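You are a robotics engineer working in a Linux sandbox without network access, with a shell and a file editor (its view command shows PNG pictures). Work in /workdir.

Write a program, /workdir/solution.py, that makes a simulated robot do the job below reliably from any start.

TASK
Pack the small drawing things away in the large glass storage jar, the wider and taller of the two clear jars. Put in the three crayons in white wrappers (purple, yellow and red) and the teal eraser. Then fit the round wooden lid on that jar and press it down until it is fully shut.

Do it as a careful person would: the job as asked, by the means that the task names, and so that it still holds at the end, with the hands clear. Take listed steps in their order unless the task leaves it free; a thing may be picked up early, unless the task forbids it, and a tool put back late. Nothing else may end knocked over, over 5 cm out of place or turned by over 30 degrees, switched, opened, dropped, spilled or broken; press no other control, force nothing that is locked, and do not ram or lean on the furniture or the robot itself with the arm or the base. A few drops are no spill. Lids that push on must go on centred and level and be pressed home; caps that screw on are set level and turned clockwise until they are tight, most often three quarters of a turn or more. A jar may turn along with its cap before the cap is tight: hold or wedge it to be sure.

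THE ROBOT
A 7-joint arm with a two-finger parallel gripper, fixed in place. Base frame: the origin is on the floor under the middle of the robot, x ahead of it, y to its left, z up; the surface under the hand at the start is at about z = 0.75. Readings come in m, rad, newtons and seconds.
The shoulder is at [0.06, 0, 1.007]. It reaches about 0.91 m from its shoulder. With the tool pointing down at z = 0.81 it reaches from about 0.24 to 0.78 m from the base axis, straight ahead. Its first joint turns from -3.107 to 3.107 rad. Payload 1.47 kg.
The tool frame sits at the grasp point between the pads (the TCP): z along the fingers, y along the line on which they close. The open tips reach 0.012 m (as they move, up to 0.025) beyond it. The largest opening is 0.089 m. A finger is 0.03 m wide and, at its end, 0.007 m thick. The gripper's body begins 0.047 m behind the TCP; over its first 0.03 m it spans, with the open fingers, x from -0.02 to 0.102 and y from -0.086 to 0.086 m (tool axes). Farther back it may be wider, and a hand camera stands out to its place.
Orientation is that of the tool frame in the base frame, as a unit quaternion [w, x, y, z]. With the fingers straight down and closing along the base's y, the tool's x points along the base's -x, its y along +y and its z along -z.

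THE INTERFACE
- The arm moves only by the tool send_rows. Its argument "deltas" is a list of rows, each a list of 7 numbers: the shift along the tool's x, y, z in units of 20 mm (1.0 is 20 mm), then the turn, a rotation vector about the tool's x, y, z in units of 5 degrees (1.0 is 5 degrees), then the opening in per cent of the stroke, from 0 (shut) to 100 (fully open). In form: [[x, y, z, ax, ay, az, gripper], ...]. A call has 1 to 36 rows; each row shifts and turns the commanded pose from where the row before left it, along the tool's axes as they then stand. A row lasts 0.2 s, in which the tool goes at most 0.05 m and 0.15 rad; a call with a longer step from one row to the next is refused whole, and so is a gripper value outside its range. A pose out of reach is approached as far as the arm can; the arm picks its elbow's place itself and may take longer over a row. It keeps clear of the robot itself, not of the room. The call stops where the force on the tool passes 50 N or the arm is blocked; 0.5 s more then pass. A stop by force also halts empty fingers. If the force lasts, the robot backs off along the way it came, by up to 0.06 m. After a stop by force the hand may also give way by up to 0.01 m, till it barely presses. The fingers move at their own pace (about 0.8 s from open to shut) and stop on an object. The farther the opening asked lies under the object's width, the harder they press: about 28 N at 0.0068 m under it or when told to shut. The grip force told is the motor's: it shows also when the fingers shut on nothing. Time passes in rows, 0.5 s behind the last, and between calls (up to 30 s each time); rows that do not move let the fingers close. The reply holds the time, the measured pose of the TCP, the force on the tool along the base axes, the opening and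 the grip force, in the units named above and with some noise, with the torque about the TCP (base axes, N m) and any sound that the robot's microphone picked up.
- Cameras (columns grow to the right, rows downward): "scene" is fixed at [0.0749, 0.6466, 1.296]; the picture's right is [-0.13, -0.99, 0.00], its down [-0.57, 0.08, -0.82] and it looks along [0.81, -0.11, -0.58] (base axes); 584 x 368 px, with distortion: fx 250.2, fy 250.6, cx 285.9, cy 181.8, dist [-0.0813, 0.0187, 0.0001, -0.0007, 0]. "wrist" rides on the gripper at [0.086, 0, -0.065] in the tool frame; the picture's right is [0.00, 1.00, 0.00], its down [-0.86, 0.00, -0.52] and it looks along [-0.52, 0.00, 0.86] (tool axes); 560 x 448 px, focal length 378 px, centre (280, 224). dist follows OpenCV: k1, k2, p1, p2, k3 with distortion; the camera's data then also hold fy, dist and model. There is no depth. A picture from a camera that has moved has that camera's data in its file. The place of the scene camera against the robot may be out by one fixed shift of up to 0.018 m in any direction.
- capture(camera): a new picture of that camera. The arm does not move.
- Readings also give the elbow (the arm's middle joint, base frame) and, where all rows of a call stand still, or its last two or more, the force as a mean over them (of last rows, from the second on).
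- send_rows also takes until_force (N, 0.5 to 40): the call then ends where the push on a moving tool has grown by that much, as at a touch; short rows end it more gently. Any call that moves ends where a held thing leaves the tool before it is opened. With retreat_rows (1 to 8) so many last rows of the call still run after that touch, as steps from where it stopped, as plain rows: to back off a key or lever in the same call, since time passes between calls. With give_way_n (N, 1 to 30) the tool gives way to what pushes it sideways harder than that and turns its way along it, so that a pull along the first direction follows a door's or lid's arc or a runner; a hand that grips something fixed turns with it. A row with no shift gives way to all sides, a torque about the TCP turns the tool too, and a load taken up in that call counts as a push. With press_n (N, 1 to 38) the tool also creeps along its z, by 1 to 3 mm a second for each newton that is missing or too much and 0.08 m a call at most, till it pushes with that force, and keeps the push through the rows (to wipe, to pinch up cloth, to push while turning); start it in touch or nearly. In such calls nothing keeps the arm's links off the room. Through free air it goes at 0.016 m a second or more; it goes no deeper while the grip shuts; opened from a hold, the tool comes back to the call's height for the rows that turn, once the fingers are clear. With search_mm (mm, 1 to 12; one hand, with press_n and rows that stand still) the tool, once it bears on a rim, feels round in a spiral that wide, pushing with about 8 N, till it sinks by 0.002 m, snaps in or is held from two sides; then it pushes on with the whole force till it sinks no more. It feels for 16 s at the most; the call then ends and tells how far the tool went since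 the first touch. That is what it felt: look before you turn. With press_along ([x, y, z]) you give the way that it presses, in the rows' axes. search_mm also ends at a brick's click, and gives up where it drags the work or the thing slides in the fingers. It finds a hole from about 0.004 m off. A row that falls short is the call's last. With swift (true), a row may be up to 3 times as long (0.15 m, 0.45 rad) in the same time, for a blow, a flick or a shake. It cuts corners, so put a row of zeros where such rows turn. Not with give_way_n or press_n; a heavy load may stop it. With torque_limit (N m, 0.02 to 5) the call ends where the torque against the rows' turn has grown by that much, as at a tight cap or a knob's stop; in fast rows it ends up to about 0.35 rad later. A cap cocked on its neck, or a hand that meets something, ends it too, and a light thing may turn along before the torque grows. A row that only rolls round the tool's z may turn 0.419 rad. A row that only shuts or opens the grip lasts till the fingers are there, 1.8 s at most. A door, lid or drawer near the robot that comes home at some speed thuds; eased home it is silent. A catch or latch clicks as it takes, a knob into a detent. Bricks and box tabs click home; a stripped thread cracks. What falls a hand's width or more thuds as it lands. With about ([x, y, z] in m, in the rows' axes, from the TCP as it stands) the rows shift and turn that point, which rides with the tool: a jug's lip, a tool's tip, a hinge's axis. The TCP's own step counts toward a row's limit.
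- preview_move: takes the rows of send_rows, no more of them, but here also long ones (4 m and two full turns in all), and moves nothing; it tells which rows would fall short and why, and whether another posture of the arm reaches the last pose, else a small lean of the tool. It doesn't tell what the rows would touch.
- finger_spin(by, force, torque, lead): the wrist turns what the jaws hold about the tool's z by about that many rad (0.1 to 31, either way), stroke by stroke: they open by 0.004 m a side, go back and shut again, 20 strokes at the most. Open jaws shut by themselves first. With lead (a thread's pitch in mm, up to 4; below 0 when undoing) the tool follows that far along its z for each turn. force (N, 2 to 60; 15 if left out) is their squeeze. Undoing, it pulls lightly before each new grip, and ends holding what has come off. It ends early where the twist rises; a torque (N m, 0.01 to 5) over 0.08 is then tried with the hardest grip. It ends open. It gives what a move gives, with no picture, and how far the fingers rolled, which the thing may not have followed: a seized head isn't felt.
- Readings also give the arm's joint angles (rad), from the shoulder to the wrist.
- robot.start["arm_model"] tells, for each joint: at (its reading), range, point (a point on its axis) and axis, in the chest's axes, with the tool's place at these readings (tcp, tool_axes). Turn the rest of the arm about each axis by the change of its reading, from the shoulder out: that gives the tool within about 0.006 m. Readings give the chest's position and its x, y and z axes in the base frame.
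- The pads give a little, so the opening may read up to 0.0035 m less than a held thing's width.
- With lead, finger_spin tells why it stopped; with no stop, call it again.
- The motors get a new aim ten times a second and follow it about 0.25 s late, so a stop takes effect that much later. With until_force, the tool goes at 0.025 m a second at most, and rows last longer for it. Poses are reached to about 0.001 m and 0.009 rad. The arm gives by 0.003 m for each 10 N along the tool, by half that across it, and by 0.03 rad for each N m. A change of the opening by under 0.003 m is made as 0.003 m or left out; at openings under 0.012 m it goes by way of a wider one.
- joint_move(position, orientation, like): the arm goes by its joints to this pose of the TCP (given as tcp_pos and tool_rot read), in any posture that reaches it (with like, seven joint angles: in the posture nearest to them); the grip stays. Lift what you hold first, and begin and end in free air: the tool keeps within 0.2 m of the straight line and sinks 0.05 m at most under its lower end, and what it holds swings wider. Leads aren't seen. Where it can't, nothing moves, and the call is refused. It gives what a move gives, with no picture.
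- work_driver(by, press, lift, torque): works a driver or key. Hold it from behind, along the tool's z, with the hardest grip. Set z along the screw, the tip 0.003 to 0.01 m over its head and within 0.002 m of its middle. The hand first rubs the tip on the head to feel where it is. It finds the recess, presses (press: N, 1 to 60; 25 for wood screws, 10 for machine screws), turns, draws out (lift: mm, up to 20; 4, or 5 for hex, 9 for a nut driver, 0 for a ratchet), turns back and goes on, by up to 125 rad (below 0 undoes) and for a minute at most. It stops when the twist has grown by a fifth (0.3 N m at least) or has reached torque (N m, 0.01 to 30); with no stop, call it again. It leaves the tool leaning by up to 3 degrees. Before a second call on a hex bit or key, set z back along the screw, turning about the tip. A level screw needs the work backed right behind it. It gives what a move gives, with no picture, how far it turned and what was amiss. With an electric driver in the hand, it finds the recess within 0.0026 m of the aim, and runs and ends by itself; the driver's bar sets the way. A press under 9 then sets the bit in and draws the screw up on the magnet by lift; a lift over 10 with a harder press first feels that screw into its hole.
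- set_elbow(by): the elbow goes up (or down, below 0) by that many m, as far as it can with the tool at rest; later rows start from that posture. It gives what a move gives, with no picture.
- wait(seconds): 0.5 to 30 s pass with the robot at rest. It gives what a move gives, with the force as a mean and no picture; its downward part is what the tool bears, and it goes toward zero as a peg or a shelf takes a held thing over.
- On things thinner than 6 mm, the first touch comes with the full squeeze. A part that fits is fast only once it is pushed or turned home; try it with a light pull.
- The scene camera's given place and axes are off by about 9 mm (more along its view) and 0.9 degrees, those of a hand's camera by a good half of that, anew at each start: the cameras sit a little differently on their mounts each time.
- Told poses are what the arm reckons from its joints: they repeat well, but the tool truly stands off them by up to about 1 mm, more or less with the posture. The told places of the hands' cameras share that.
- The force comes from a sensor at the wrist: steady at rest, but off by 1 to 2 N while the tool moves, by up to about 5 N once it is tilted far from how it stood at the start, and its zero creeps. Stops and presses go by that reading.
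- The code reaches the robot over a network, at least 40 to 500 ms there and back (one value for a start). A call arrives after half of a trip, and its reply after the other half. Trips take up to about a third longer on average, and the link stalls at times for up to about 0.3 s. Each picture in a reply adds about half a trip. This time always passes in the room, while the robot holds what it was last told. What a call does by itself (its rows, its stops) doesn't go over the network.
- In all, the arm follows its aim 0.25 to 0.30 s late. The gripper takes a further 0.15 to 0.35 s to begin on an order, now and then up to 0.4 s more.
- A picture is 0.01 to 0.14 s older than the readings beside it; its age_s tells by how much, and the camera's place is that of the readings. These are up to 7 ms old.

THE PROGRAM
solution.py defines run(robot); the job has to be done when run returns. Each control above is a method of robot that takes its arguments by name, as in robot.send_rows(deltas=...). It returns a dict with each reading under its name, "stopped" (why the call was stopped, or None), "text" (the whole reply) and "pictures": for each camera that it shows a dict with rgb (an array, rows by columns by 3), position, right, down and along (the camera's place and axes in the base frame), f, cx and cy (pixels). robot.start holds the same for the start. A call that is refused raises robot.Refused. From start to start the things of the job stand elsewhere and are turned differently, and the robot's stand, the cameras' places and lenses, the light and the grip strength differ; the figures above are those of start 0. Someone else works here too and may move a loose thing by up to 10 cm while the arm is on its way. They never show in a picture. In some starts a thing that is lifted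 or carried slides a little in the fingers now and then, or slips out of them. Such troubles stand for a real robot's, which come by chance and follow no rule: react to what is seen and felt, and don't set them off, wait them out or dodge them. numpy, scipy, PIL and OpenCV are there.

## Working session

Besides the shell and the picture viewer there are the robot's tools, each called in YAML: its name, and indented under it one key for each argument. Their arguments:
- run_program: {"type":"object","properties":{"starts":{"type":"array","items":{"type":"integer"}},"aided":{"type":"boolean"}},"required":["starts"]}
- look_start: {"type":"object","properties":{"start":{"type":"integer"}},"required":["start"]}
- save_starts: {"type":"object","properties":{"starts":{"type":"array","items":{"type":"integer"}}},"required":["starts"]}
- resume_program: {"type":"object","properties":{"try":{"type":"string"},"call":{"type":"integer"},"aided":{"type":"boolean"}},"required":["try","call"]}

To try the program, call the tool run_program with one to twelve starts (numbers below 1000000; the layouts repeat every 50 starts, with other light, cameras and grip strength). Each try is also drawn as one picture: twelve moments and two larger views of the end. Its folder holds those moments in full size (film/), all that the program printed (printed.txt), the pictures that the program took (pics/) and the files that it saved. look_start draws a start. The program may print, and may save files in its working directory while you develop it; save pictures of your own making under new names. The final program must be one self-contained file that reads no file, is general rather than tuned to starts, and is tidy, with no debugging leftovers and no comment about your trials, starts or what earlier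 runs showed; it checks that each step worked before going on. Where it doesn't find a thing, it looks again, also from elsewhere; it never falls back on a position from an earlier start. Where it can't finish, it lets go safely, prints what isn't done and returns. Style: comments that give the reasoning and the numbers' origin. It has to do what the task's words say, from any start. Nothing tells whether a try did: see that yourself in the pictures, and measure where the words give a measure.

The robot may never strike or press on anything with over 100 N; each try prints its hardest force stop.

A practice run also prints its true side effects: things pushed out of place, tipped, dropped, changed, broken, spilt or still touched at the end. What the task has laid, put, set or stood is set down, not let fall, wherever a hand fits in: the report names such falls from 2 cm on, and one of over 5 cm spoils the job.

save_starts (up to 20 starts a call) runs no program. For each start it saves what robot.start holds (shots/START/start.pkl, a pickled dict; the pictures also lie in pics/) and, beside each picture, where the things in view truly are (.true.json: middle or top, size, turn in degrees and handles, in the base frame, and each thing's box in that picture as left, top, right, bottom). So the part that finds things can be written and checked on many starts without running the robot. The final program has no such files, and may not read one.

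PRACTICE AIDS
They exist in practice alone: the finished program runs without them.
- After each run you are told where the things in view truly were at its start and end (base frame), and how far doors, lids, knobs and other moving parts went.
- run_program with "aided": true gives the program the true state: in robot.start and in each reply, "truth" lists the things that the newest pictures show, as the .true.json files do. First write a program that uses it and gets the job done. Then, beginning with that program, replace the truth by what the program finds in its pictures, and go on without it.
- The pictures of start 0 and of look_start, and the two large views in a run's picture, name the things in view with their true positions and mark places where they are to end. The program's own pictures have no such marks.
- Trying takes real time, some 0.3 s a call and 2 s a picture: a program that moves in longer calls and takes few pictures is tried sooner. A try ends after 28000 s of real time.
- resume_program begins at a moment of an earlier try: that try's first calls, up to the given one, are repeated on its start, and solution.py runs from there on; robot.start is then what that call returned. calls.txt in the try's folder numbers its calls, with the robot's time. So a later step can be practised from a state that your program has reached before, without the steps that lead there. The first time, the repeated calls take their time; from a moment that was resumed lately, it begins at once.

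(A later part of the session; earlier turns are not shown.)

```bash
cd /workdir; cat dev/plan.py
```

```text
# ---------------------------------------------------------------- planning
# Obstacles are "posts": upright cylinders (x, y, radius, height over the table). Each plan weighs many
# ways of doing a step. Costs are scaled so that 1 is a mild drawback, such as passing the jar at 15 mm.

Way = collections.namedtuple("Way", "poses joints")     # joints: the posture at the first pose
TRAVEL = TABLE + 0.32       # swings may sink by 0.05 m, and the tallest things on the desk are 0.25 m high
ARM_RADIUS = 0.065
OWN_BASE = [(0.06, 0, 0.16, -0.005), (0.06, 0, 0.075, 0.32)]    # the stand's top and the arm's first links


@functools.lru_cache(None)
def hand_points(opening):
    """Points on the hand in the tool frame. The fingers thicken from 7 mm at their tips toward their links."""
    tip, half, wide = tip_reach(opening), opening / 2, (-FINGER, FINGER)
    side = np.concatenate([block(wide, (half, half + 0.007), (tip - 0.014, tip), 0.008),
                           block(wide, (half, half + 0.013), (tip - 0.042, tip - 0.014), 0.012),
                           block(wide, (half, half + 0.022), (tip - 0.053, tip - 0.053), 0.012),
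                           block(wide, (half, half + 0.032), (tip - 0.063, tip - 0.063), 0.012),
                           block((-0.018, 0.018), (0.03, 0.053 + 0.4 * opening), (-0.10, -0.042), 0.015)])
    body = [block((-0.024, 0.024), (-0.052, 0.052), (-0.08, -0.047), 0.02),
            block((-0.037, 0.037), (-0.052, 0.052), (-0.19, -0.08), 0.02),
            block((-0.06, -0.037), (-0.035, 0.035), (-0.125, -0.08), 0.02)]
    camera = [block((0.078, 0.113), (-0.022, 0.022), (-0.103, -0.05), 0.02),
              block((0.037, 0.09), (-0.022, 0.022), (-0.125, -0.09), 0.02)]
    return np.concatenate([side, side * [1, -1, 1], *body, *camera])


def placed(points, pose):
    """Points of the tool frame in the base frame."""
    return pose[0] + points @ pose[1].T


def clearance(points, posts):
    """The least distance between the points and the posts; under 0 if they meet."""
    posts = np.reshape(posts, (-1, 4))
    beside = apart(points[:, None], posts) - posts[:, 2]
    above = points[:, 2:] - TABLE - posts[:, 3]
    gaps = np.hypot(np.maximum(beside, 0), np.maximum(above, 0)) + np.minimum(np.maximum(beside, above), 0)
    return gaps.min(initial=np.inf)


def jar_post(jar):
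    return (*jar[:2], JAR_RADIUS, JAR_HEIGHT)


def table_post(edge, inset=0.0, height=0.0):
    """The table, or what stands on it beyond `inset` from its edge, as a post so wide that its side is straight."""
    return (*(edge.point + (1000 + inset) * edge.inward)[:2], 1000, height)


def outreach(points, work, arm):
    """How far low parts of the hand stand out behind the work, toward the crowded back of the desk."""
    low = points[points[:, 2] < TABLE + 0.21]
    return np.max((low - work) @ level(arm.bearing(work)) - 0.06, initial=0)


def route(arm, poses, load, posts, joints=None):
    """The Way through these poses and its cost. None if the arm cannot follow it or if it or the `load`
    (points of the tool frame) pass a post nearer than 4 mm, which is what the measures may be out by."""
    room = min(clearance(placed(load, pose), posts) for pose in in_steps(poses, 0.02, 0.15))
    postures = arm.follow(in_steps(poses, 0.04, 0.2), joints) if room > 0.004 else None
    if postures is None:
        return None
    room = min(room, *(clearance(arm.forearm(posture), posts) - ARM_RADIUS for posture in postures))
    if room < 0.004:
        return None
    # The arm is least exact, and swings its elbow most, near the ends of these joints' useful ranges.
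    elbow, wrist = postures[:, 3], np.abs(postures[:, 5])
    strains = [4 * (elbow.max() - 2.55), 4 * (0.85 - elbow.min()), 3 * (0.35 - wrist.min()),
               np.abs(postures[:, 2]).max() - 0.4, np.abs(postures[:, 6]).max() - 2.6, 80 * (0.025 - room)]
    return Way(poses, postures[0]), np.maximum(strains, 0).sum()


def reach_down(arm, poses, load, posts):
    """As route, from travel height on. Far out, the arm only gets that high nearer to its base."""
    place, tool = poses[0]
    for pull in (0.0, 0.04, 0.08, 0.13):
        high = at_height(place, max(TRAVEL, place[2])) - pull * level(arm.bearing(place)), tool
        joints = arm.solve(high)
        found = joints is not None and joints[3] > 0.8 and route(arm, [high, *poses], load, posts, joints)
        if found:
            return found[0], found[1] + 2 * pull
    return None


def cheapest(options, attempt, most=150):
    """Options are (cost, choice). attempt(choice) gives None or (plan, further cost), and is slow,
    so it is only called while it can matter. Gives the best plan, its choice and its cost."""
    best, least = None, np.inf
    for cost, choice in sorted(options, key=lambda option: option[0])[:most]:
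        if cost >= least:
            break
        found = attempt(choice)
        if found and cost + found[1] < least:
            best, least = (found[0], choice), cost + found[1]
    if best is None:
        raise Trouble("the hand finds no way there")
    note("plan", attempt.__qualname__.split(".")[0], least)
    return *best, least


# ---- the small things

# flip: from which end; skew: of the jaws from square; offset: of the grip from the middle, in lengths;
# gap: between the item and each open finger
Style = collections.namedtuple("Style", "flip skew pitch roll offset gap")
OFFSETS = {0.25: 0, 0.1: 0.6, 0.4: 1.8, -0.1: 2.2, -0.3: 3}     # with their costs: under 0 the item has farther to fall
Grasp = collections.namedtuple("Grasp", "poses opening held")   # poses: near and down; held: points of the item


def grasp_at(seen, style):
    """The grasp in which the fingers' lowest corners close on the item 1 mm over the table."""
    item, lie = seen.item, seen.lie
    tool = tool_down(lie[2] + style.flip + style.skew, style.pitch, style.roll)
    opening = item.width / np.cos(style.skew) + 2 * FINGER * abs(np.tan(style.skew)) + 2 * style.gap
    grip = at_height(lie, TABLE) + style.offset * item.length * level(lie[2] + style.flip)
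    corner = tool @ [-FINGER, 0, tip_reach(item.width)]
    place = at_height(grip - corner, TABLE + 0.001 - (hand_points(item.width) @ tool[2]).min())
    squared = grip + (body(item, lie) - grip) @ turn(style.skew * UP).T     # the jaws turn it so as they close
    return Grasp([(place + 0.07 * UP, tool), (place, tool)], round(opening, 3), (squared - place) @ tool)


def plan_grasp(arm, seen, posts, others, tried):
    """The Way to an item, the Style and the cost. A grip near one end, with the hand leaning some 0.7 rad
    away from the other, makes the item hang steeply once the hand leans the other way over the jar."""
    options, around = [], Surroundings(seen, others)
    for style in itertools.starmap(Style, itertools.product(
            (0, np.pi), (0, -0.3, 0.3), (-0.72, -0.6, -0.45, -0.3, -0.15), (0, -0.15, 0.15), OFFSETS,
            (0.008, 0.004))):
        grasp = grasp_at(seen, style)
        hand, shut, held = (placed(points, grasp.poses[-1])
                            for points in (hand_points(grasp.opening), hand_points(seen.item.width), grasp.held))
        room = clearance(hand, posts)
        if room < 0.004 or (style.offset < 0 and style.pitch > -0.7):       # the latter would not fit in the mouth
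            continue
        swept = [points[points[:, 2] < TABLE + 0.018] for points in (hand, shut)]       # the mat's humps are that high
        if style.skew:
            swept += list(np.linspace(body(seen.item, seen.lie), held, 4)[1:])
        options.append((2.5 * abs(style.skew) + 8 * abs(style.roll) + 5 * abs(style.pitch + 0.68)
                        + OFFSETS[style.offset] + 150 * (0.008 - style.gap)
                        + 120 * max(0, 0.025 - room) + 400 * max(0, 0.003 - clearance(held, posts))
                        + around.cost(np.concatenate(swept)) + 15 * outreach(hand, grasp.poses[-1][0], arm)
                        + sum(1 + (old == style) for old in tried if old.flip == style.flip), style))

    def attempt(style):
        grasp = grasp_at(seen, style)
        return reach_down(arm, grasp.poses, hand_points(grasp.opening), posts)

    return cheapest(options, attempt, 400)


def plan_lift(arm, held, posts, edge):
    """The poses that lift a held item, or None if it is best lifted on the spot. A crayon that falls from high up
    rolls, so one near the edge is first carried low over the table to 0.13 m from it, as far as there is room."""
    place, tool = arm.pose
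    inset, low = edge.inset(placed(held, arm.pose)).min(), (place + 0.04 * UP, tool)
    load, crowded_back = np.r_[hand_points(arm.opening), held], table_post(edge, 0.3, 0.21)

    def attempt(shift):
        if not shift.any():
            return None, 0
        found = reach_down(arm, [(low[0] + shift, tool), low], load, [*posts, crowded_back])
        return found and (found[0].poses[::-1], 0.3 * found[1])

    shifts = [far * level(angle_of(edge.inward) + aside)
              for far in (0, 0.03, 0.06, 0.09, 0.12) for aside in (0, -0.5, 0.5, -1.0, 1.0)]
    return cheapest([(40 * max(0, 0.13 - inset - shift @ edge.inward) + 10 * np.linalg.norm(shift), shift)
                     for shift in shifts], attempt)[0]


def plan_drop(arm, held, opening, jar):
    """The Way that lowers a held item into the jar as far as the hand fits, opened to `opening`."""
    bearing, hand = arm.bearing(jar), hand_points(opening)
    inside = np.r_[held, hand[hand[:, 2] > -0.015]]
    options = []
    for swing, pitch, lean in itertools.product(np.radians(np.arange(-120, 121, 30)), (0.6, 0.45, 0.3, 0.15, 0),
                                                (0, 0.12, 0.25, 0.4)):     # leaning outward reaches farther
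        heading = bearing + np.pi + swing
        tool = turn(-lean * level(bearing + np.pi / 2)) @ tool_down(heading, pitch)
        # What goes in is centred in the mouth; what is over the glass, or 8 mm from it, stays 7 mm above the rim.
        extent = inside @ tool.T @ turn(heading * UP)
        centred = -turn(heading * UP) @ at_height(extent.min(0) + extent.max(0), 0) / 2, tool
        gap = JAR_RADIUS - JAR_WALL - np.linalg.norm(placed(inside, centred)[:, :2], axis=1).max()
        points = placed(hand, centred)
        z = RIM + 0.007 - points[np.linalg.norm(points[:, :2], axis=1) > JAR_RADIUS - JAR_WALL - 0.008, 2].min()
        place, lowest = at_height(jar + centred[0], z), z + (held @ tool[2]).min()
        if gap > 0.003:
            options.append((200 * max(0, 0.016 - gap) + 20 * (lowest - TABLE) + 0.3 * abs(swing) + lean,
                            [(place + (RIM + 0.025 - lowest) * UP, tool), (place, tool)]))

    def attempt(poses):
        found = reach_down(arm, poses[:1], np.r_[hand, held], [jar_post(jar)])
        return found and arm.solve(poses[1], found[0].joints) is not None and (
            Way(found[0].poses + poses[1:], found[0].joints), found[1])

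    return cheapest(options, attempt)[0]


# ---- the lid

PINCH_OPENING = 0.05        # 12 mm clear of either face
EDGE_INSET = 0.020          # the lid's middle ends this far inside the edge: steady, and 25 mm of plug stand over
HINGE_DIP = np.radians(18)  # lifts the lid's near side by 30 mm, so that the lower finger stays over the rim
# middle: of the lid, in the tool frame; side: the sign of the tool's y on which the flange is
Pinch = collections.namedtuple("Pinch", "way lift middle side")
# Two parted fingers cradle the lid, so that it cannot stray from a push. Flipped, the camera goes ahead,
# over the lid. Narrower and rolled away from the jar, the hand is no wider than the lid on that side.
Push = collections.namedtuple("Push", "start end flip opening roll")
CRADLES = [(flip, opening, roll) for opening, roll in ((0.05, 0), (0.03, 0.35), (0.03, -0.35)) for flip in (0, np.pi)]


def lid_points(middle):
    """Points round the edges of a lid that is held by its faces, in the tool frame."""
    ring = LID_RADIUS * level(np.radians(np.arange(0, 360, 15.0)))[:, [0, 2, 1]]
    return np.concatenate([middle + ring + [0, y, 0] for y in (-LID_HEIGHT / 2, LID_HEIGHT / 2)])


def push_poses(push):
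    """The poses of a push: above, 8 mm behind the lid, and at the end. The tips are low on the flange."""
    ahead = unit(at_height(push.end - push.start, 0))
    tool = tool_down(angle_of(ahead) + push.flip, roll=push.roll)
    behind = FINGER + np.sqrt(LID_RADIUS ** 2 - (push.opening / 2) ** 2)
    first, last = (at_height(lid, TABLE + PLUG) - (behind + gap) * ahead - tip_reach(push.opening) * tool[:, 2]
                   for lid, gap in ((push.start, 0.008), (push.end, 0)))
    return [(first + 0.05 * UP, tool), (first, tool), (last, tool)]


def pinch_options(arm, lid, edge, jar):
    """Yields each (Pinch, cost) that takes the overhanging lid by its faces and lifts it."""
    posts, table = [jar_post(jar), *OWN_BASE], [table_post(edge)]
    side = np.sign(wrap(angle_of(edge.inward) - arm.bearing(lid)))
    flange = side if lid[2] > TABLE + FLANGE + PLUG / 2 else -side
    # Turning the fingers away from the robot moves the wrist out from its base, and the camera off the table.
    for yaw in np.radians([10, 20, 0, 30]):
        heading = angle_of(edge.inward) + side * yaw
        ahead, tool = level(heading), tool_level(heading, side)
        # The lower finger's nearer corner stays 4 mm off the table. With under 12 mm of the plug the lid would sag.
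        short = max(0.030, (edge.inset(lid) + 0.004 + FINGER * np.sin(yaw)) / np.cos(yaw))
        if short > PLUG_RADIUS - 0.012:
            continue
        middle = np.array([0, 0, short + tip_reach(LID_HEIGHT)])
        grip = at_height(lid, TABLE + LID_HEIGHT / 2) - tool @ middle
        back = grip - 0.045 * ahead
        poses = [(at_height(back, TRAVEL + 0.06), tool), (back, tool), (grip, tool)]
        come = route(arm, poses[:2], hand_points(PINCH_OPENING), posts + table)
        joints = None if come is None else arm.follow(in_steps(poses, 0.04), come[0].joints)
        if joints is None or clearance(placed(hand_points(LID_HEIGHT), poses[-1]), table) < 0.002:
            continue
        # The lid goes in over the table as soon as the lower finger is clear of the top, and more once the hand is.
        for inward in (0.11, 0.08, 0.045, 0.02, 0.0):
            first = min(inward, 0.045)
            lift = [(grip + up * UP + on * ahead, tool)
                    for up, on in ((0, 0), (0.024, 0), (0.026, first), (0.07, first), (0.07, inward), (0.25, inward))]
            leave = route(arm, lift, np.r_[hand_points(LID_HEIGHT), lid_points(middle)], posts, joints[-1])
            if leave:
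                cost = come[1] + leave[1] + 150 * (short - 0.030) + 5 * (0.11 - inward) + abs(yaw - 0.17)
                yield Pinch(Way(poses, come[0].joints), lift, middle, flange), cost
                break


def plan_pinch(arm, lid, edge, jar):
    """The best (Pinch, cost) for the lid where it lies, or None."""
    return min(pinch_options(arm, lid, edge, jar), key=lambda option: option[1], default=None)


def push_between(arm, start, end, jar, tried):
    """The best way to slide the lid over the table from `start` to `end`, as ((Way, Push), cost), or None."""
    if apart(np.linspace(start, end, 20), jar).min() < min(JAR_RADIUS + LID_RADIUS + 0.01, apart(start, jar) - 0.001):
        return None
    best = None
    for push in (Push(start, end, *cradle) for cradle in CRADLES):
        poses, hand = push_poses(push), hand_points(push.opening)
        cost = 4 * abs(push.roll) + 15 * outreach(placed(hand, poses[1]), start, arm) + 2 * sum(
            apart(start, old.start) < 0.02 and unit(end - start) @ unit(old.end - old.start) > 0.9 for old in tried)
        if (best is None or cost < best[1]) and clearance(placed(hand, poses[1]), [jar_post(jar)]) > 0.004:
            found = reach_down(arm, poses, hand, [jar_post(jar)])
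            if found and (best is None or cost + found[1] < best[1]):
                best = (found[0], push), cost + found[1]
    return best


def plan_push(arm, lid, edge, jar, view, tried):
    """The Way and the Push that take the lid to a spot of the edge where it can be pinched.
    Where no one push does so well, they are the first of two."""
    along, clutter = np.cross(UP, edge.inward), view.clutter()
    nearest = lid + (EDGE_INSET - edge.inset(lid)) * edge.inward
    spots = [nearest + shift * along for shift in np.linspace(-0.36, 0.36, 25)]
    stops = [lid] + [lid + far * level(angle) for far in (0.05, 0.11, 0.2)
                     for angle in angle_of(along) + np.radians(np.arange(0, 360, 20))]

    @functools.lru_cache(None)
    def first_push(stop):
        return push_between(arm, lid, stops[stop], jar, tried) if stop else (None, 0)

    @functools.lru_cache(None)
    def pinch_cost(spot):
        found = plan_pinch(arm, spots[spot], edge, jar)
        return 1.5 * found[1] if found else np.inf

    def attempt(choice):
        stop, spot = choice
        first = first_push(stop)
        last = first and pinch_cost(spot) < np.inf and push_between(arm, stops[stop], spots[spot], jar, tried)
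        if not last:
            return None
        track = np.r_[np.linspace(lid, stops[stop], 8), np.linspace(stops[stop], spots[spot], 8)]
        ground = np.concatenate([disc(at, LID_RADIUS, 0.02) for at in track])
        ground = ground[(apart(ground, lid) > LID_RADIUS + 0.015) & (edge.inset(ground) > 0.01)]
        rough = view.at(clutter, at_table(ground)).mean() if len(ground) else 0
        return first[0] or last[0], first[1] + last[1] + pinch_cost(spot) + 10 * rough

    # The last push runs at most 60 degrees off square to the edge, and a stop on the way is well on the table.
    options = [(2.5 * (stop > 0) + 6 * (apart(lid, via) + apart(via, end)), (stop, spot))
               for stop, via in enumerate(stops) for spot, end in enumerate(spots)
               if (stop == 0 or edge.inset(via) > LID_RADIUS) and edge.inset(via) - EDGE_INSET > 0.5 * apart(via, end)]
    return cheapest(options, attempt, len(options))[0]


def hinge_poses(jar, middle, heading, side):
    """Poses that set the far edge of the held lid's flange on the jar's rim: near, and touching.
    When the lid swings down about that edge, its plug goes into the mouth. Set short, the edge would slip in;
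    set long by up to 4 mm, the plug still enters and draws it back. So the aim is 1.5 mm long."""
    tool = tool_level(heading, side, HINGE_DIP)
    hinge = middle + [0, side * (PLUG - LID_HEIGHT / 2), LID_RADIUS]
    place = at_height(jar, RIM) + (LID_RADIUS + 0.0015) * level(heading) - tool @ hinge
    return [(place + 0.04 * UP, tool), (place, tool)]


def plan_hinge(arm, pose, joints, middle, side, jar):
    """The Way from `pose` that carries the lid to the jar, flange up, and the heading there."""
    load = np.r_[hand_points(LID_HEIGHT), lid_points(middle)]
    place, tool = pose
    # A lid that lay flange down is rolled over on the way, 0.06 m higher so that the camera swings clear.
    rolls = [[]] if side * tool[2, 1] > 0 else [
        [(place + 0.06 * UP, tool @ turn(way * roll * UP)) for roll in (0, np.pi / 2, np.pi)] for way in (-1, 1)]

    def attempt(choice):
        heading, roll = choice
        near, touch = hinge_poses(jar, middle, heading, side)
        found = route(arm, [pose, *roll, (near[0] + 0.025 * UP, near[1])], load, [jar_post(jar), *OWN_BASE], joints)
        away = touch[0] - 0.05 * level(heading)
        rest = found and route(arm, [*found[0].poses, touch, (away, touch[1]), (away + 0.15 * UP, touch[1])],
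                               load, OWN_BASE, joints)
        return rest and (Way(found[0].poses + [near, touch], joints),
                         max(found[1], rest[1]) + 15 * outreach(placed(load, touch), jar, arm))

    # Across the line from the base by about 55 degrees, the arm is at ease for near and far jars alike.
    options = [(abs(abs(swing) - np.radians(55)), (arm.bearing(jar) + swing, roll))
               for swing in np.radians(np.arange(-100, 101, 10.0)) for roll in rolls]
    way, (heading, _), _ = cheapest(options, attempt)
    return way, heading


def plan_press(arm, spot):
    """The Way that sets the shut fingers on this spot of the lid's top, at its height when it is home.
    For a far jar the hand has to lean, and then bears with the fingers' corner."""
    def attempt(lean):
        tool = tool_down(arm.bearing(spot) + np.pi, -lean)
        place = at_height(spot, RIM + FLANGE) - tool @ [-FINGER if lean else 0, 0, tip_reach(0)]
        return reach_down(arm, [(place + 0.045 * UP, tool), (place, tool)], hand_points(0), [])

    return cheapest([(4 * lean, lean) for lean in (0, 0.08, 0.16, 0.3)], attempt)[0]
```

```bash
cd /workdir; cat dev/geo.py dev/arm.py dev/desk.py
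```

```text
"""Packs three crayons and an eraser into the large glass jar, fits its wooden lid and presses it shut.

Everything is found with the wrist camera, whose mount is first calibrated on the table's paint stains.
The small things are taken by one end with a leaning hand, so that they hang down when the hand is
turned over the jar, and are let go as deep inside as the hand fits.
The lid (0.100 m across) is wider than the jaws open (0.089 m). So it is slid part way over the table's
edge, taken by its faces, laid on the jar far side first, and pressed home with shut fingers.

Lengths are in m, angles in rad and forces in N, in the base frame, unless said otherwise.
A pose is a pair (place of the TCP, matrix whose columns are the tool's axes).
"""
import collections
import contextlib
import functools
import itertools

import cv2
import numpy as np
from scipy.optimize import least_squares, minimize
from scipy.spatial.transform import Rotation

# From the robot's description.
TABLE = 0.75
STROKE = 0.089
FINGER = 0.015      # half a finger's width
REACH = 0.92
CAMERA_PLACE = np.array([0.086, 0.0, -0.065])
CAMERA_AXES = np.array([[0.0, 1.0, 0.0], [-0.8552, 0.0, -0.5182], [-0.5182, 0.0, 0.8552]]).T

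# The things' sizes. The lid is a wooden flange as wide as the jar, on a plug with a grey gasket.
JAR_RADIUS, JAR_HEIGHT, JAR_WALL = 0.050, 0.164, 0.003
LID_RADIUS, PLUG_RADIUS, FLANGE, PLUG = 0.050, 0.0455, 0.015, 0.010
LID_HEIGHT = FLANGE + PLUG
RIM = TABLE + JAR_HEIGHT
Item = collections.namedtuple("Item", "colour name length width height")
ITEMS = [Item("purple", "purple crayon", 0.092, 0.008, 0.008), Item("yellow", "yellow crayon", 0.092, 0.008, 0.008),
         Item("red", "red crayon", 0.092, 0.008, 0.008), Item("teal", "teal eraser", 0.062, 0.022, 0.012)]

# The things' colours as log(red / green) and log(blue / green), less the same of the table top.
# Such ratios do not change with the light's strength or the camera's colour cast.
COLOURS = {"purple": (0.21, 0.41), "red": (0.69, 0.0), "yellow": (0.15, -0.51), "teal": (-0.58, 0.06),
           "wood": (0.20, -0.38)}
WHITE = np.array([0.04, 0.0])

UP = np.array([0.0, 0.0, 1.0])


class Trouble(Exception):
    """A step went wrong in a way that a fresh attempt may mend."""


def unit(vector):
    return np.asarray(vector, float) / np.linalg.norm(vector)


def turn(rotation_vector):
    return Rotation.from_rotvec(np.asarray(rotation_vector, float)).as_matrix()


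def level(angle):
    """The level unit vector(s) at this angle from the base's x."""
    return np.stack([np.cos(angle), np.sin(angle), np.zeros_like(angle, dtype=float)], -1)


def angle_of(vector):
    return np.arctan2(vector[1], vector[0])


def wrap(angle):
    return (angle + np.pi) % (2 * np.pi) - np.pi


def at_height(place, z):
    return np.r_[place[:2], z]


def apart(a, b):
    """The distance between places as seen from above."""
    return np.linalg.norm(a[..., :2] - b[..., :2], axis=-1)


def block(x, y, z, spacing):
    """Points on the faces of a box with these (low, high) bounds."""
    axes = [np.linspace(a, b, 2 + int(abs(b - a) / spacing)) for a, b in (x, y, z)]
    grid = np.stack(np.meshgrid(*axes, indexing="ij"), -1)
    skin = np.ones(grid.shape[:3], bool)
    skin[1:-1, 1:-1, 1:-1] = False
    return grid[skin]


def tip_reach(opening):
    """How far the finger tips stand out beyond the TCP: 0.012 m open, 0.025 m shut, on an arc."""
    return 0.025 - 0.013 * (opening / STROKE) ** 2
# ---------------------------------------------------------------- moving

class Arm(Kinematics):
    def __init__(self, robot):
        super().__init__(robot.start)
        self.robot, self.now = robot, robot.start       # now: the newest readings
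        self.jaws = STROKE                              # the opening asked for
        self.snapped = False                            # whether a snap has been heard
        self.camera = Camera()

    @property
    def place(self):
        return np.array(self.now["tcp_pos"], float)

    @property
    def tool(self):
        return Rotation.from_quat(np.roll(self.now["tool_rot"], -1)).as_matrix()

    @property
    def pose(self):
        return self.place, self.tool

    @property
    def joints(self):
        return np.array(self.now["joint angles"], float)

    @property
    def opening(self):
        return self.now["opening"]

    @property
    def loaded(self):
        """Whether something keeps the jaws from shutting. The grip force would show on nothing, too."""
        return self.jaws == 0 and self.opening > 0.003

    def holds(self, *widths):
        """Whether the jaws hold something of one of these widths. The pads give by up to 3.5 mm."""
        return self.loaded and any(-0.0036 < self.opening - width < 0.0025 for width in widths)

    def hear(self, reply):
        self.snapped |= "snap" in reply["text"]
        return reply

    def send(self, rows, **options):
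        """Sends rows of (shift, turn) in m and rad; gives the reason if the call was stopped."""
        units = [0.02] * 3 + [np.radians(5)] * 3
        for first in range(0, len(rows), 36):
            deltas = [(row / units).tolist() + [100 * self.jaws / STROKE] for row in np.array(rows[first:first + 36])]
            try:
                self.now = self.hear(self.robot.send_rows(deltas=deltas, **options))
            except self.robot.Refused as refusal:
                raise Trouble(f"a move was refused ({refusal})") from refusal
            if self.now["stopped"]:
                break
        return self.now["stopped"]

    def pause(self, rows, **options):
        return self.send(np.zeros((rows, 6)), **options)

    def glide(self, poses, step=0.03, **options):
        """Moves straight through these poses, `step` a row; gives the reason if it was stopped."""
        stops = list(in_steps([self.pose, *poses], step))
        return self.send([np.r_[tool.T @ (end - place), rotation_between(tool, goal)]
                          for (place, tool), (end, goal) in zip(stops, stops[1:])], **options)

    def shift(self, *shifts, step=0.03, **options):
        """As glide, through places that are given from where the tool is."""
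        return self.glide([(self.place + shift, self.tool) for shift in shifts], step, **options)

    def go(self, poses, step=0.03, within=0.002):
        """Glides through free air and makes sure of the last pose, as rows add up small errors on a long way."""
        place, tool = poses[-1]
        for _ in range(3):
            stopped = self.glide(poses, step)
            off, askew = np.linalg.norm(self.place - place), np.linalg.norm(rotation_between(self.tool, tool))
            if stopped or off > 0.03 or (off < within and askew < 0.012):
                break
            poses = poses[-1:]
        if off > within + 0.002 or askew > 0.03:
            raise Trouble(f"the arm did not get there ({stopped})")

    def bear(self, force, places):
        """Presses straight down with this force while the TCP moves level through these places, 1 mm a row.
        The arm gives sideways as it bears down, so even a press on the spot needs its place."""
        path = in_steps([self.pose] + [(at_height(place, self.place[2]), self.tool) for place in places], 0.001)
        shifts = np.r_[np.diff([place for place, _ in path], axis=0) @ self.tool, np.zeros((4, 3))]
        self.send(np.c_[shifts, 0 * shifts], press_n=force, press_along=(-self.tool[2]).tolist())

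    def rise(self):
        """Lifts the hand clear: back from under the lid if it is level, then up till all of it is at travel height."""
        z = TRAVEL - 0.025 - (hand_points(STROKE) @ self.tool[2]).min()
        if self.place[2] < z - 0.03 and self.tool[2, 2] > -0.5:
            self.shift(-0.04 * level(angle_of(self.tool[:, 2])), step=0.01)
        for _ in range(3):
            if self.place[2] > z - 0.03:
                return
            # Upright for as much of 0.1 m as it can, which takes the fingers out of the jar. Far out
            # the rest has to slant toward the base, close in away from it.
            outward, up = level(self.bearing(self.place)), z - self.place[2]
            self.shift(self.first_in_reach([min(up, lift) * UP for lift in (0.1, 0.07, 0.04, 0.02, 0)]),
                       self.first_in_reach([up * UP - pull * outward for pull in (0, 0.04, 0.08, -0.05, 0.13, 0.2)]))
        if self.place[2] < z - 0.05:
            raise Trouble("the hand does not come clear")

    def first_in_reach(self, shifts):
        """The first of these shifts that the arm can make, or else the last."""
        possible = (shift for shift in shifts if self.solve((self.place + shift, self.tool), self.joints) is not None)
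        return next(possible, shifts[-1])

    def swing(self, way):
        """Goes by the joints, above everything, to the first pose of a Way."""
        self.rise()
        self.joint_move(*way.poses[0], way.joints)

    def joint_move(self, place, tool, joints, halvings=3):
        """A swing that is refused, as one that sags by 0.05 m is, is made in halves, by a middle that is not low."""
        orientation = np.roll(Rotation.from_matrix(tool).as_quat(), 1)
        try:
            self.now = self.hear(self.robot.joint_move(position=place.tolist(), orientation=orientation.tolist(),
                                                       like=joints.tolist()))
        except self.robot.Refused as refusal:
            note("refused", halvings, self.joints, joints)
            posture = (self.joints + joints) / 2
            middle, axes = self.forward(posture)[:2]
            middle[2] = max(middle[2], min(self.place[2], place[2]))
            posture = self.solve((middle, axes), posture)
            if posture is None or not halvings:
                raise Trouble(f"a swing was refused ({refusal})") from refusal
            self.joint_move(middle, axes, posture, halvings - 1)
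            self.joint_move(place, tool, joints, halvings - 1)
        if np.linalg.norm(self.place - place) > 0.01:
            raise Trouble(f"a swing fell short ({self.now['stopped']})")

    def grip(self, opening):
        """Sets the jaws and waits for them: they begin up to 0.75 s late."""
        if opening != self.jaws:
            self.jaws = opening
            self.pause(3)

    def look(self):
        self.pause(1)       # a picture is up to 0.14 s older than its camera's told place
        return View(self.hear(self.robot.capture(camera="wrist"))["pictures"]["wrist"], self.opening, self.camera)
# ---------------------------------------------------------------- keeping track of the things

# Stations for overviews, 0.49 m over the table: the camera's bearing (degrees) and distance from the base,
# the bearing of its aim, and a twist (rad) that lays the picture's length along the table. The first set
# covers what the arm can reach; the second has the same from other sides, past the jar and the fingers.
SURVEY = [(73, 0.62, 63, 0.3), (42, 0.56, 42, 0.0), (9, 0.62, 21, -0.3)]
SECOND_SURVEY = [(25, 0.50, 5, 0.0), (30, 0.70, 35, 0.0), (60, 0.70, 55, 0.0), (68, 0.50, 85, 0.0)]

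# The share of the jar's outline that has to fit before a step goes on. A place with no jar scores up to
# about 0.7; less fits from close by, where the hand and its load hide and shade the glass.
JAR_MATCH = {"over": 0.72, "inside": 0.5, "beside": 0.4}


class Desk:
    """Where the things are, and the looking that keeps this up to date: someone else may move them."""

    def __init__(self, arm):
        self.arm = arm
        self.jar = None             # the middle of its foot
        self.lid = None             # the middle of its flange's upper face, while it lies on the table
        self.edge = None
        self.lying = {}             # the newest Sighting of each item that is on the table
        self.jar_in_doubt = True
        self.failed_match = {}
        self.needed_match = dict(JAR_MATCH)
        self.calibration_views = []

    def look_from(self, place, target, heading):
        """The view from this place, or None if the arm cannot put the camera there."""
        pose = camera_pose(place, target, heading)
        joints = self.arm.solve(pose)
        if joints is None or joints[3] < 0.75:
            return None
        self.arm.rise()
        if not self.arm.loaded:
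            self.arm.grip(STROKE)       # open fingers hide least
        self.arm.swing(Way([pose], joints))
        return self.arm.look()

    def look_at(self, target, offset, heading):
        """The view of `target` from `offset` away, or from as little nearer to the base as it takes."""
        for pull in (0.0, 0.05, 0.1, 0.15, 0.2, 0.3):
            view = self.look_from(target + offset - pull * level(self.arm.bearing(target)), target, heading)
            if view:
                return view
        raise Trouble("the camera cannot be brought there")

    def overviews(self, stations):
        views = [self.look_from(distance * level(np.radians(bearing)) + (TABLE + 0.49) * UP,
                                0.64 * level(np.radians(aim)) + TABLE * UP, np.radians(aim) + np.pi + twist)
                 for bearing, distance, aim, twist in stations]
        return [view for view in views if view]

    def calibrate(self, views):
        """Six views from well apart fix the camera's mount; more add nothing."""
        if len(self.calibration_views) < 6:
            self.calibration_views += views
            calibrate(self.arm.camera, self.calibration_views)

    def survey(self):
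        views, start = self.overviews(SURVEY), self.arm.robot.start
        self.calibrate([View(start["pictures"]["wrist"], start["opening"], self.arm.camera), *views])
        self.locate_jar(views)
        self.enter(views, ITEMS)
        for view in views:
            self.edge = self.edge or find_edge(view, view.place, self.arm.bearing(view.place))

    def best_sighting(self, views, item):
        """The surest Sighting of an item on the table in these views, or None."""
        found = [seen for seen in (find_item(view, item) for view in views)
                 if seen.sure > SURE and not through_jar(seen.view, self.jar, at_height(seen.lie, TABLE))]
        note("enter", item.colour, [(round(f.sure, 2), f.lie) for f in found])
        return max(found, key=lambda seen: seen.sure, default=None)

    def enter(self, views, items):
        """Notes where these views have the items and the lid on the table."""
        for item in items:
            seen = self.best_sighting(views, item)
            if seen and (item not in self.lying or seen.sure > self.lying[item].sure):
                self.lying[item] = seen
        top, sure = lid_on_table(views)
        note("enter lid", top, sure)
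        if sure > 0.4:
            self.lid = top

    def posts(self):
        return [jar_post(self.jar)] + ([] if self.lid is None else [(*self.lid[:2], LID_RADIUS, LID_HEIGHT)])

    def others(self, item):
        return [seen for other, seen in self.lying.items() if other != item]

    # ---- the jar

    def locate_jar(self, views=()):
        """Finds the jar where it stood or else in overviews, and measures it with three close views round it."""
        rough = self.jar
        for stations in ([], SURVEY, SECOND_SURVEY + SURVEY)[rough is None:]:
            if stations:
                views = views or self.overviews(stations)
                table = disc(TABLE * UP, REACH - JAR_RADIUS, 0.004)
                rough = search_jar(views, table[np.any([view.sees(table) for view in views], 0)])[0]
            close = [self.look_at(rough + 0.07 * UP, 0.32 * UP - 0.16 * level(heading), heading)
                     for heading in self.arm.bearing(rough) + np.pi + np.array([-2.1, 0, 2.1])]
            self.calibrate(close)
            jar = search_jar([*close, *views], disc(rough, 0.008, 0.002))[0]
            match, shown = jar_match(close, jar)
            note("jar", rough, jar, match, shown, self.jar is not None and jar_match(close, self.jar))
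            # With the lid on, a place some 5 mm off can fit as well as the right one.
            if self.jar is not None and jar_match(close, self.jar)[0] > match - 0.05:
                jar = self.jar
            # The open jar scores 0.5 or more here, other places up to 0.3. Less will do at its very place.
            unmoved = self.jar is not None and apart(jar, self.jar) < 0.003
            if match > (0.3 if unmoved else 0.4) and shown > 4:
                # If it never moved, a check that failed only had a poor view, and need do no better next time.
                self.needed_match = {**self.needed_match, **self.failed_match} if unmoved else dict(JAR_MATCH)
                self.jar, self.jar_in_doubt, self.failed_match = jar, False, {}
                return
            views = ()
        raise Trouble("the large jar is not to be seen")

    def settle_doubt(self):
        if self.jar_in_doubt:
            self.locate_jar()

    def jar_shows(self, view, stage):
        """Whether a view from this stage of a step bears out the jar's place. If not, that is in doubt."""
        match, shown = jar_match([view], self.jar)
        note("jar match", stage, match, shown)
        if match < self.needed_match[stage]:
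            self.jar_in_doubt, self.failed_match = True, {stage: match - 0.08}
        return not self.jar_in_doubt

    def watch_jar(self, view):
        """For views that may have the jar by the way: Trouble if it shows somewhere else than it should."""
        jar, match, shown = search_jar([view], disc(self.jar, 0.11, 0.004))
        note("jar watch", jar - self.jar, match, shown)
        if match > 0.75 and shown > 1.8 and apart(jar, self.jar) > 0.008:
            self.jar_in_doubt = True
            raise Trouble("the jar has been moved")

    # ---- the small things

    def seek_item(self, item):
        """Whether the item is on the table. Short of a clear sighting, the second survey is made too."""
        for stations in (SURVEY, SECOND_SURVEY):
            if item not in self.lying or (stations is SECOND_SURVEY and self.lying[item].sure < 0.7):
                self.enter(self.overviews(stations), [item])
        return item in self.lying

    def sight_item(self, item):
        """Looks at the item and its neighbours from where the hand is, and gives its newest Sighting."""
        view, before = self.arm.look(), self.lying[item]
        self.watch_jar(view)
        for other in set(self.lying) - {item}:
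            self.lying[other] = self.best_sighting([view], other) or self.lying[other]
        seen = find_item(view, item)
        note("sight", item.colour, seen.lie, seen.sure, seen.item.width)
        # A weaker fit will do at the very place where the item is expected.
        if seen.sure > 0.4 and (apart(seen.lie, before.lie) < 0.015 or seen.sure > SURE) \
                and apart(seen.lie, self.jar) > JAR_RADIUS:
            # The grip is the same from either end, so the yaw is kept within a quarter turn of the last.
            yaw = before.lie[2] + wrap(2 * (seen.lie[2] - before.lie[2])) / 2
            self.lying[item] = seen._replace(lie=np.r_[seen.lie[:2], yaw])
        elif view.sees(body(before.item, before.lie)).mean() > 0.7:
            del self.lying[item]
            raise Trouble("it is no longer where it lay")
        return self.lying[item]

    # ---- the lid

    def sight_lid(self):
        """Measures the lid on the table, and the edge near it, from above. Gives the view."""
        for ahead in (0.05, 0.05, 0.12):
            for stations in (SURVEY, SECOND_SURVEY):
                if self.lid is None:
                    self.enter(self.overviews(stations), [])
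            if self.lid is None:
                break
            # The camera stands over the table, so that the table's side does not show.
            before, bearing = self.lid, self.arm.bearing(self.lid)
            view = self.look_at(before - ahead * level(bearing), 0.38 * UP + (ahead + 0.02) * level(bearing),
                                bearing + np.pi)
            self.watch_jar(view)
            top, sure = lid_on_table([view])
            self.lid = top if sure > 0.4 else None
            self.edge = find_edge(view, before, bearing) or self.edge
            note("sight lid", top, sure, self.edge and (self.edge.inset(before if top is None else top), np.degrees(angle_of(self.edge.inward))))
            if self.lid is not None and self.edge and apart(top, before) < 0.04:
                return view
        raise Trouble("it is not to be seen on the table")

    def lid_on_jar(self):
        """The middle of the lid's top if it lies on the jar, where its gasket holds it 2 mm high; else None."""
        bearing = self.arm.bearing(self.jar)
        view = self.look_at(at_height(self.jar, RIM), 0.27 * UP, bearing + np.pi)
        top, sure = find_lid(view, RIM + FLANGE + 0.002)
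        note("lid on jar", None if top is None else top - self.jar, sure)
        return top if sure > 0.3 and apart(top, self.jar) < JAR_RADIUS else None

    def check_lid(self, top):
        """With the hand close over the lid: Trouble unless its face is there."""
        view, face = self.arm.look(), disc(top, 0.8 * LID_RADIUS, 0.005)
        face = face[view.sees(face)]
        note("lid face", len(face), view.at(view.wood(), face).mean() if len(face) else None)
        if len(face) and view.at(view.wood(), face).mean() < 0.85:
            raise Trouble("it is no longer where it lay")
```

```bash
cd /workdir; cat dev/view.py dev/jar.py; cat dev/devwrap.py
```

```text
# ---------------------------------------------------------------- pictures

def sample(image, pixels):
    """Bilinear samples of an image at an array of (column, row) places; 0 outside it."""
    flat = np.asarray(pixels, np.float32).reshape(-1, 2)
    padded = np.zeros((-(-len(flat) // 1024) * 1024, 2), np.float32)     # remap takes no very long rows
    padded[:len(flat)] = flat
    out = cv2.remap(image, padded.reshape(-1, 1024, 2), None, cv2.INTER_LINEAR, borderMode=cv2.BORDER_CONSTANT)
    return out.reshape(len(padded), -1)[:len(flat)].reshape(pixels.shape[:-1] + image.shape[2:])


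class Camera:
    """What all views of the wrist camera share, learnt from the first ones."""

    def __init__(self):
        self.mount = np.zeros(6)    # the error of its told pose: a shift and a rotation vector in its own axes
        self.cast = None            # the table top's colour ratios


class View:
    """A picture of the wrist camera. `tone` holds for each pixel the log of the brightness and the two
    colour ratios, all less the table's; `free` is 0 where the fingers or their load hide the scene."""

    def __init__(self, picture, opening, camera):
        self.camera = camera
        self.told_place = np.array(picture["position"], float)
        self.told_axes = Rotation.from_matrix(np.c_[picture["right"], picture["down"], picture["along"]]).as_matrix()
        self.f, self.centre = picture["f"], np.array([picture["cx"] - 0.5, picture["cy"] - 0.5])

        self.log = np.log(picture["rgb"].astype(np.float32) + 8)    # the 8 keeps the grain of dark pixels small
        red, green, blue = np.moveaxis(cv2.GaussianBlur(self.log, (0, 0), 0.7), -1, 0)
        tone = np.dstack([(red + green + blue) / 3, red - green, blue - green])
        table = np.median(tone[tone[..., 0] > np.percentile(tone[..., 0], 75) - 0.5], 0)    # most of the bright part
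        if camera.cast is None:
            camera.cast = table[1:]
        self.tone = tone - np.r_[table[0], camera.cast].astype(np.float32)

        self.free = np.zeros(self.log.shape[:2], np.float32)
        self.free[3:-3, 3:-3] = 1
        for side in (-1, 1):
            finger = np.array([[x, side * (opening / 2 + y), tip_reach(opening) + z] for x in (-0.017, 0.017)
                               for y, z in ((-0.003, 0.002), (0.010, 0.002), (-0.003, -0.055), (0.03, -0.055))])
            self.hide(self.told_place + (finger - CAMERA_PLACE) @ CAMERA_AXES @ self.told_axes.T)

    @property
    def place(self):
        return self.told_place + self.told_axes @ self.camera.mount[:3]

    @property
    def axes(self):
        return self.told_axes @ turn(self.camera.mount[3:])

    def project(self, points):
        local = (points - self.place) @ self.axes
        return self.f * local[..., :2] / np.maximum(local[..., 2:], 1e-3) + self.centre

    def on_plane(self, pixels, z):
        """Where the rays of these pixels meet the level plane at z."""
        flat = (pixels - self.centre) / self.f
        rays = np.concatenate([flat, np.ones_like(flat[..., :1])], -1) @ self.axes.T
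        return self.place + rays * ((z - self.place[2]) / np.minimum(rays[..., 2:], -1e-3))

    def at(self, image, points):
        """The values of an image of this view where these points show."""
        return sample(image, self.project(points))

    def sees(self, points):
        return self.at(self.free, points) > 0.99

    def cover(self, points):
        """For each pixel, whether a convex body with these corners covers it."""
        hull = cv2.convexHull(np.round(self.project(points)).astype(np.int32))
        return cv2.fillConvexPoly(np.zeros_like(self.free), hull, 1) > 0

    def hide(self, points):
        self.free[self.cover(points)] = 0

    def likeness(self, colour, darkest=-1.7):
        """For each pixel, 0 to 1: how fully it shows this colour. Very dark pixels have no sure colour."""
        wanted = np.array(COLOURS[colour], np.float32)
        share = self.tone[..., 1:] @ wanted / (wanted @ wanted)
        stray = np.abs(self.tone[..., 1:] @ (wanted[::-1] * np.float32([1, -1]))) / (wanted @ wanted)
        lit = np.clip((self.tone[..., 0] - darkest) / 0.4, 0, 1)
        return np.clip(share, 0, 1) * np.exp(-(stray / 0.35) ** 2) * lit * self.free

    def wood(self):
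        """For each pixel, 0 to 1: whether it shows light wood, as of the lid or the bamboo mat. The grain
        varies by a quarter. The floor is brown too, but darker than the lid's most shaded side (tone -0.9)."""
        return np.clip(self.likeness("wood") / 0.75, 0, 1) * np.clip((self.tone[..., 0] + 1.2) / 0.2, 0, 1)

    def clutter(self):
        """For each pixel, 0 to 1: whether it shows something else than bare table. Pale stains and
        shadows count little; the mat, tools and strong stains count fully."""
        odd = np.maximum(np.linalg.norm(self.tone[..., 1:], axis=-1) / 0.15, -self.tone[..., 0] / 0.5)
        return np.clip(odd - 1, 0, 1) * self.free

    def drops(self, image, points, across, span):
        """On a line through each point, `span` either way along `across`: where the image falls most
        steeply, and by how much it falls from end to end (0 if the line is not all in view)."""
        offsets = np.linspace(-span, span, 41)
        lines = points[:, None] + across[:, None] * offsets[:, None]
        profile = self.at(image, lines)
        slope = profile[:, :-4] - profile[:, 4:]
        weights = np.clip(slope - 0.5 * slope.max(1, keepdims=True), 0, None) + 1e-9
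        depth = (profile[:, :8].mean(1) - profile[:, -8:].mean(1)) * self.sees(lines).all(1)
        return weights @ offsets[2:-2] / weights.sum(1), depth


def at_table(points):
    return points * [1, 1, 0] + TABLE * UP


def table_map(view, step, margin):
    """The fine detail of the table top as seen from above, `step` m a cell, to 0.4 m round the camera.
    Also gives the cells that have `margin` cells of bright table all round them, and each cell's place."""
    low, high = np.round((view.place[:2] - 0.4) / step), np.round((view.place[:2] + 0.4) / step)
    x, y = np.meshgrid(np.arange(low[0], high[0]) * step, np.arange(low[1], high[1]) * step)
    cells = np.stack([x, y, np.full_like(x, TABLE)], -1)
    pixels = view.project(cells)
    colours = sample(view.log, pixels)
    usable = ((sample(view.free, pixels) > 0.99) & (apart(cells, view.place) < 0.4)
              & (colours.mean(-1) > np.percentile(view.log.mean(-1), 75) - 0.9))
    usable = cv2.erode(usable.astype(np.uint8), np.ones((2 * margin + 1,) * 2), borderValue=0) > 0
    return cv2.GaussianBlur(colours, (0, 0), 1.0) - cv2.GaussianBlur(colours, (0, 0), 5), usable, cells


def peak_of(fit):
    """The (column, row) of a correlation's peak to a fraction of a cell; None if it is weak or a ridge."""
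    _, best, _, (u, v) = cv2.minMaxLoc(fit)
    if best < 0.6 or not (0 < u < fit.shape[1] - 1 and 0 < v < fit.shape[0] - 1):
        return None
    patch = fit[v - 1:v + 2, u - 1:u + 2].astype(float)
    slope = np.array([patch[1, 2] - patch[1, 0], patch[2, 1] - patch[0, 1]]) / 2
    cross = (patch[2, 2] + patch[0, 0] - patch[0, 2] - patch[2, 0]) / 4
    bend = -np.array([[patch[1, 2] + patch[1, 0] - 2 * best, cross], [cross, patch[2, 1] + patch[0, 1] - 2 * best]])
    return None if np.linalg.eigvalsh(bend)[0] < 0.04 else np.array([u, v]) + np.linalg.solve(bend, slope)


def table_matches(views):
    """For pairs of views, the pixels at which they show the same patches of the table's stains."""
    # Patches of 33 mm are sought 18 mm round: twice what the mount's told error does at 0.45 m.
    step, half, slack = 0.001, 16, 18
    maps = [(view, *table_map(view, step, half + 4)) for view in views]
    for (a, detail_a, usable_a, cells_a), (b, detail_b, usable_b, cells_b) in itertools.combinations(maps, 2):
        di, dj = np.round((cells_a[0, 0, :2] - cells_b[0, 0, :2]) / step).astype(int)
        here, there = [], []
        for j, i in np.argwhere(usable_a[::28, ::28]) * 28:
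            m, n, r = j + dj, i + di, half + slack
            if not (r <= m < usable_b.shape[0] - r and r <= n < usable_b.shape[1] - r and usable_b[m, n]):
                continue
            patch = detail_a[j - half:j + half + 1, i - half:i + half + 1]
            peak = peak_of(cv2.matchTemplate(detail_b[m - r:m + r + 1, n - r:n + r + 1], patch, cv2.TM_CCOEFF_NORMED))
            if peak is not None:
                here.append(cells_a[j, i])
                there.append(cells_b[m, n] + np.r_[(peak - slack) * step, 0])
        if here:
            yield a, a.project(np.array(here)), b, b.project(np.array(there))


def calibrate(camera, views):
    """Sets the camera's mount so that the stains fall on the same places of the table from every view."""
    matches = list(table_matches(views))
    if not matches:
        return
    spread = np.array([0.005] * 3 + [0.009] * 3)    # the mount's error, as the robot's description gives it

    def misfit(trial, scale):
        camera.mount = trial * spread
        gaps = [(a.on_plane(in_a, TABLE) - b.on_plane(in_b, TABLE))[:, :2].ravel() for a, in_a, b, in_b in matches]
        return np.r_[np.concatenate(gaps) / scale, 0.5 * trial]

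    # Ever narrower robust fits shed the matches on things that stand above the table.
    trial = camera.mount / spread
    for scale in (0.003, 0.001, 0.0004):
        trial = least_squares(misfit, trial, loss="cauchy", args=(scale,)).x
    camera.mount = trial * spread
    note("cal", len(matches), np.median(np.abs(misfit(trial, 1)[:-6])), camera.mount)
# ---------------------------------------------------------------- finding the jar
# Clear glass shows only as faint steps in brightness along its outline. So the outline of a cylinder of
# the large jar's size is laid into the views at many places; the small jar does not fit it.

def jar_outline(view, centres, n):
    """Pixels on the outline of a jar at each of `centres`, in four parts of n: its two sides and the near
    arcs of its foot and its rim. Also gives the normals toward the brighter side, where less glass
    is in the way: outside the jar, and through its mouth."""
    towards = view.place[:2] - centres[:, :2]
    bearing = np.arctan2(towards[:, 1], towards[:, 0])[:, None]
    graze = np.arccos(np.clip(JAR_RADIUS / np.linalg.norm(towards, axis=1), 0, 0.9))[:, None]
    sweep, flat = np.linspace(-1, 1, n), np.zeros(n)
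    out = level(bearing + graze * np.r_[flat - 1, flat + 1, 0.8 * sweep, 0.8 * sweep])
    height = JAR_HEIGHT * np.r_[0.52 + 0.42 * sweep, 0.52 + 0.42 * sweep, flat + 0.001, flat + 1]
    radius = JAR_RADIUS - np.r_[flat, flat, flat + 0.001, flat + JAR_WALL]     # the foot is rounded
    points = centres[:, None] + radius[:, None] * out + height[:, None] * UP
    along = np.where(np.arange(4 * n)[:, None] < 2 * n, UP, np.cross(UP, out))
    brighter = out * np.r_[np.ones(3 * n), -np.ones(n)][:, None]
    pixels = view.project(points)
    tangent = view.project(points + 0.001 * along) - pixels
    normal = tangent[..., ::-1] * [1, -1] / (np.linalg.norm(tangent, axis=-1, keepdims=True) + 1e-9)
    normal *= np.sign(np.sum(normal * (view.project(points + 0.001 * brighter) - pixels), -1, keepdims=True))
    return pixels, normal


def slope_field(view, blur):
    """For each pixel the slope of the log brightness, and whether glass could show there:
    not against the dark floor, and not where the lid or the mat's fine stripes are."""
    grey = cv2.GaussianBlur(view.log.mean(-1), (0, 0), blur)
    lit = cv2.erode(grey, np.ones((5, 5))) > np.percentile(grey, 75) - 1.2
    usable = view.free * lit * (cv2.blur(view.wood(), (11, 11)) < 0.4)
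    return np.dstack([cv2.Sobel(grey, cv2.CV_32F, 1, 0) / 8, cv2.Sobel(grey, cv2.CV_32F, 0, 1) / 8, usable])


def outline_fit(views, fields, centres, n, floor=0.008):
    """For a jar at each of `centres`: how much of its outline the views bear out, and how much they show.
    A slope counts by its direction alone once it is well over `floor` (the grain), so that the strong
    edges of other things weigh no more than the glass's faint ones."""
    parts = np.repeat([1, 1, 0.7, 0.5], n) / n      # the arcs are less distinct than the sides
    votes = shown = 0
    for view, field in zip(views, fields):
        pixels, normal = jar_outline(view, centres, n)
        values = sample(field, pixels)
        slope, weight = values[..., :2], values[..., 2]
        agreement = np.sum(slope * normal, -1) ** 3 / (np.sum(slope ** 2, -1) + floor ** 2) ** 1.5
        votes, shown = votes + (agreement * weight) @ parts, shown + weight @ parts
    return votes, shown


def disc(centre, radius, step):
    """A level grid of points within `radius` of `centre`."""
    ticks = np.arange(-radius, radius + 1e-6, step)
    points = centre + np.stack([*np.meshgrid(ticks, ticks), np.zeros((len(ticks),) * 2)], -1).reshape(-1, 3)
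    return points[apart(points, centre) <= radius + 1e-6]


def search_jar(views, centres):
    """The likeliest of these places for the jar, refined; the share of its outline that fits there;
    and how much of the outline shows (3.2 for each view that has all of it)."""
    fields = [slope_field(view, 1.8) for view in views]
    votes, shown = np.concatenate([outline_fit(views, fields, part, 12)
                                   for part in np.array_split(centres, 1 + len(centres) // 4000)], 1)
    centre = centres[np.argmax(votes / np.sqrt(shown + 2))]     # a scrap of outline may fit by chance
    for blur, floor in ((2.0, 0.008), (1.0, 0.03)):
        centre = refine_jar(views, [slope_field(view, blur) for view in views], centre, floor)
    votes, shown = outline_fit(views, fields, centre[None], 40)
    return centre, votes[0] / max(shown[0], 1e-6), shown[0]


def refine_jar(views, fields, centre, floor):
    def misfit(shift_mm):
        return -outline_fit(views, fields, centre[None] + np.r_[shift_mm, 0] / 1000, 40, floor)[0][0]

    options = {"initial_simplex": [[0, 0], [2, 0], [0, 2]], "xatol": 0.03, "fatol": 1}
    return centre + np.r_[minimize(misfit, [0, 0], method="Nelder-Mead", options=options).x, 0] / 1000


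def jar_match(views, centre):
    """The share of the jar's outline that fits within 4 mm of `centre`, and how much of it shows."""
    votes, shown = outline_fit(views, [slope_field(view, 1.8) for view in views], disc(centre, 0.004, 0.001), 24)
    return np.max(votes / np.maximum(shown, 0.3)), shown.mean()


def through_jar(view, jar, points):
    """Which points of the table this view has behind or under the jar's lower half, where its contents lie."""
    rise = (view.place - points) / (view.place[2] - TABLE)
    return np.min([apart(points + height * rise, jar) for height in np.linspace(0, 0.08, 9)], 0) < JAR_RADIUS


# ---------------------------------------------------------------- development logger
import pickle, traceback
_LOG, _NOTES = [], []
np.set_printoptions(suppress=True, precision=4, linewidth=200)


def note(*a):
    _NOTES.append("[%d] " % len(_LOG) + " ".join("%.3f" % x if isinstance(x, float) and abs(x) > 0.1 else "%.4f" % x if isinstance(x, float) else str(x) for x in a))


class _Spy:
    def __init__(self, robot):
        self._r, self.start, self.Refused = robot, robot.start, robot.Refused
        _LOG.append(("start", {}, robot.start))

    def __getattr__(self, name):
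        def call(**kw):
            r = getattr(self._r, name)(**kw)
            _LOG.append((name, kw, r))
            if r.get("stopped"):
                note("   stopped:", r["stopped"][:90])
            if "heard" in r["text"]:
                note("   ", r["text"][r["text"].index("heard"):][:60])
            return r
        return call


_run, _print = run, print


def print(*a):
    note("PRINT", *a)
    _print(*a)


def run(robot):
    try:
        _run(_Spy(robot))
    except Exception:
        note(traceback.format_exc())
        raise
    finally:
        pickle.dump(_LOG, open("log.pkl", "wb"))
        open("notes.txt", "w").write("\n".join(_NOTES) + "\n")
```

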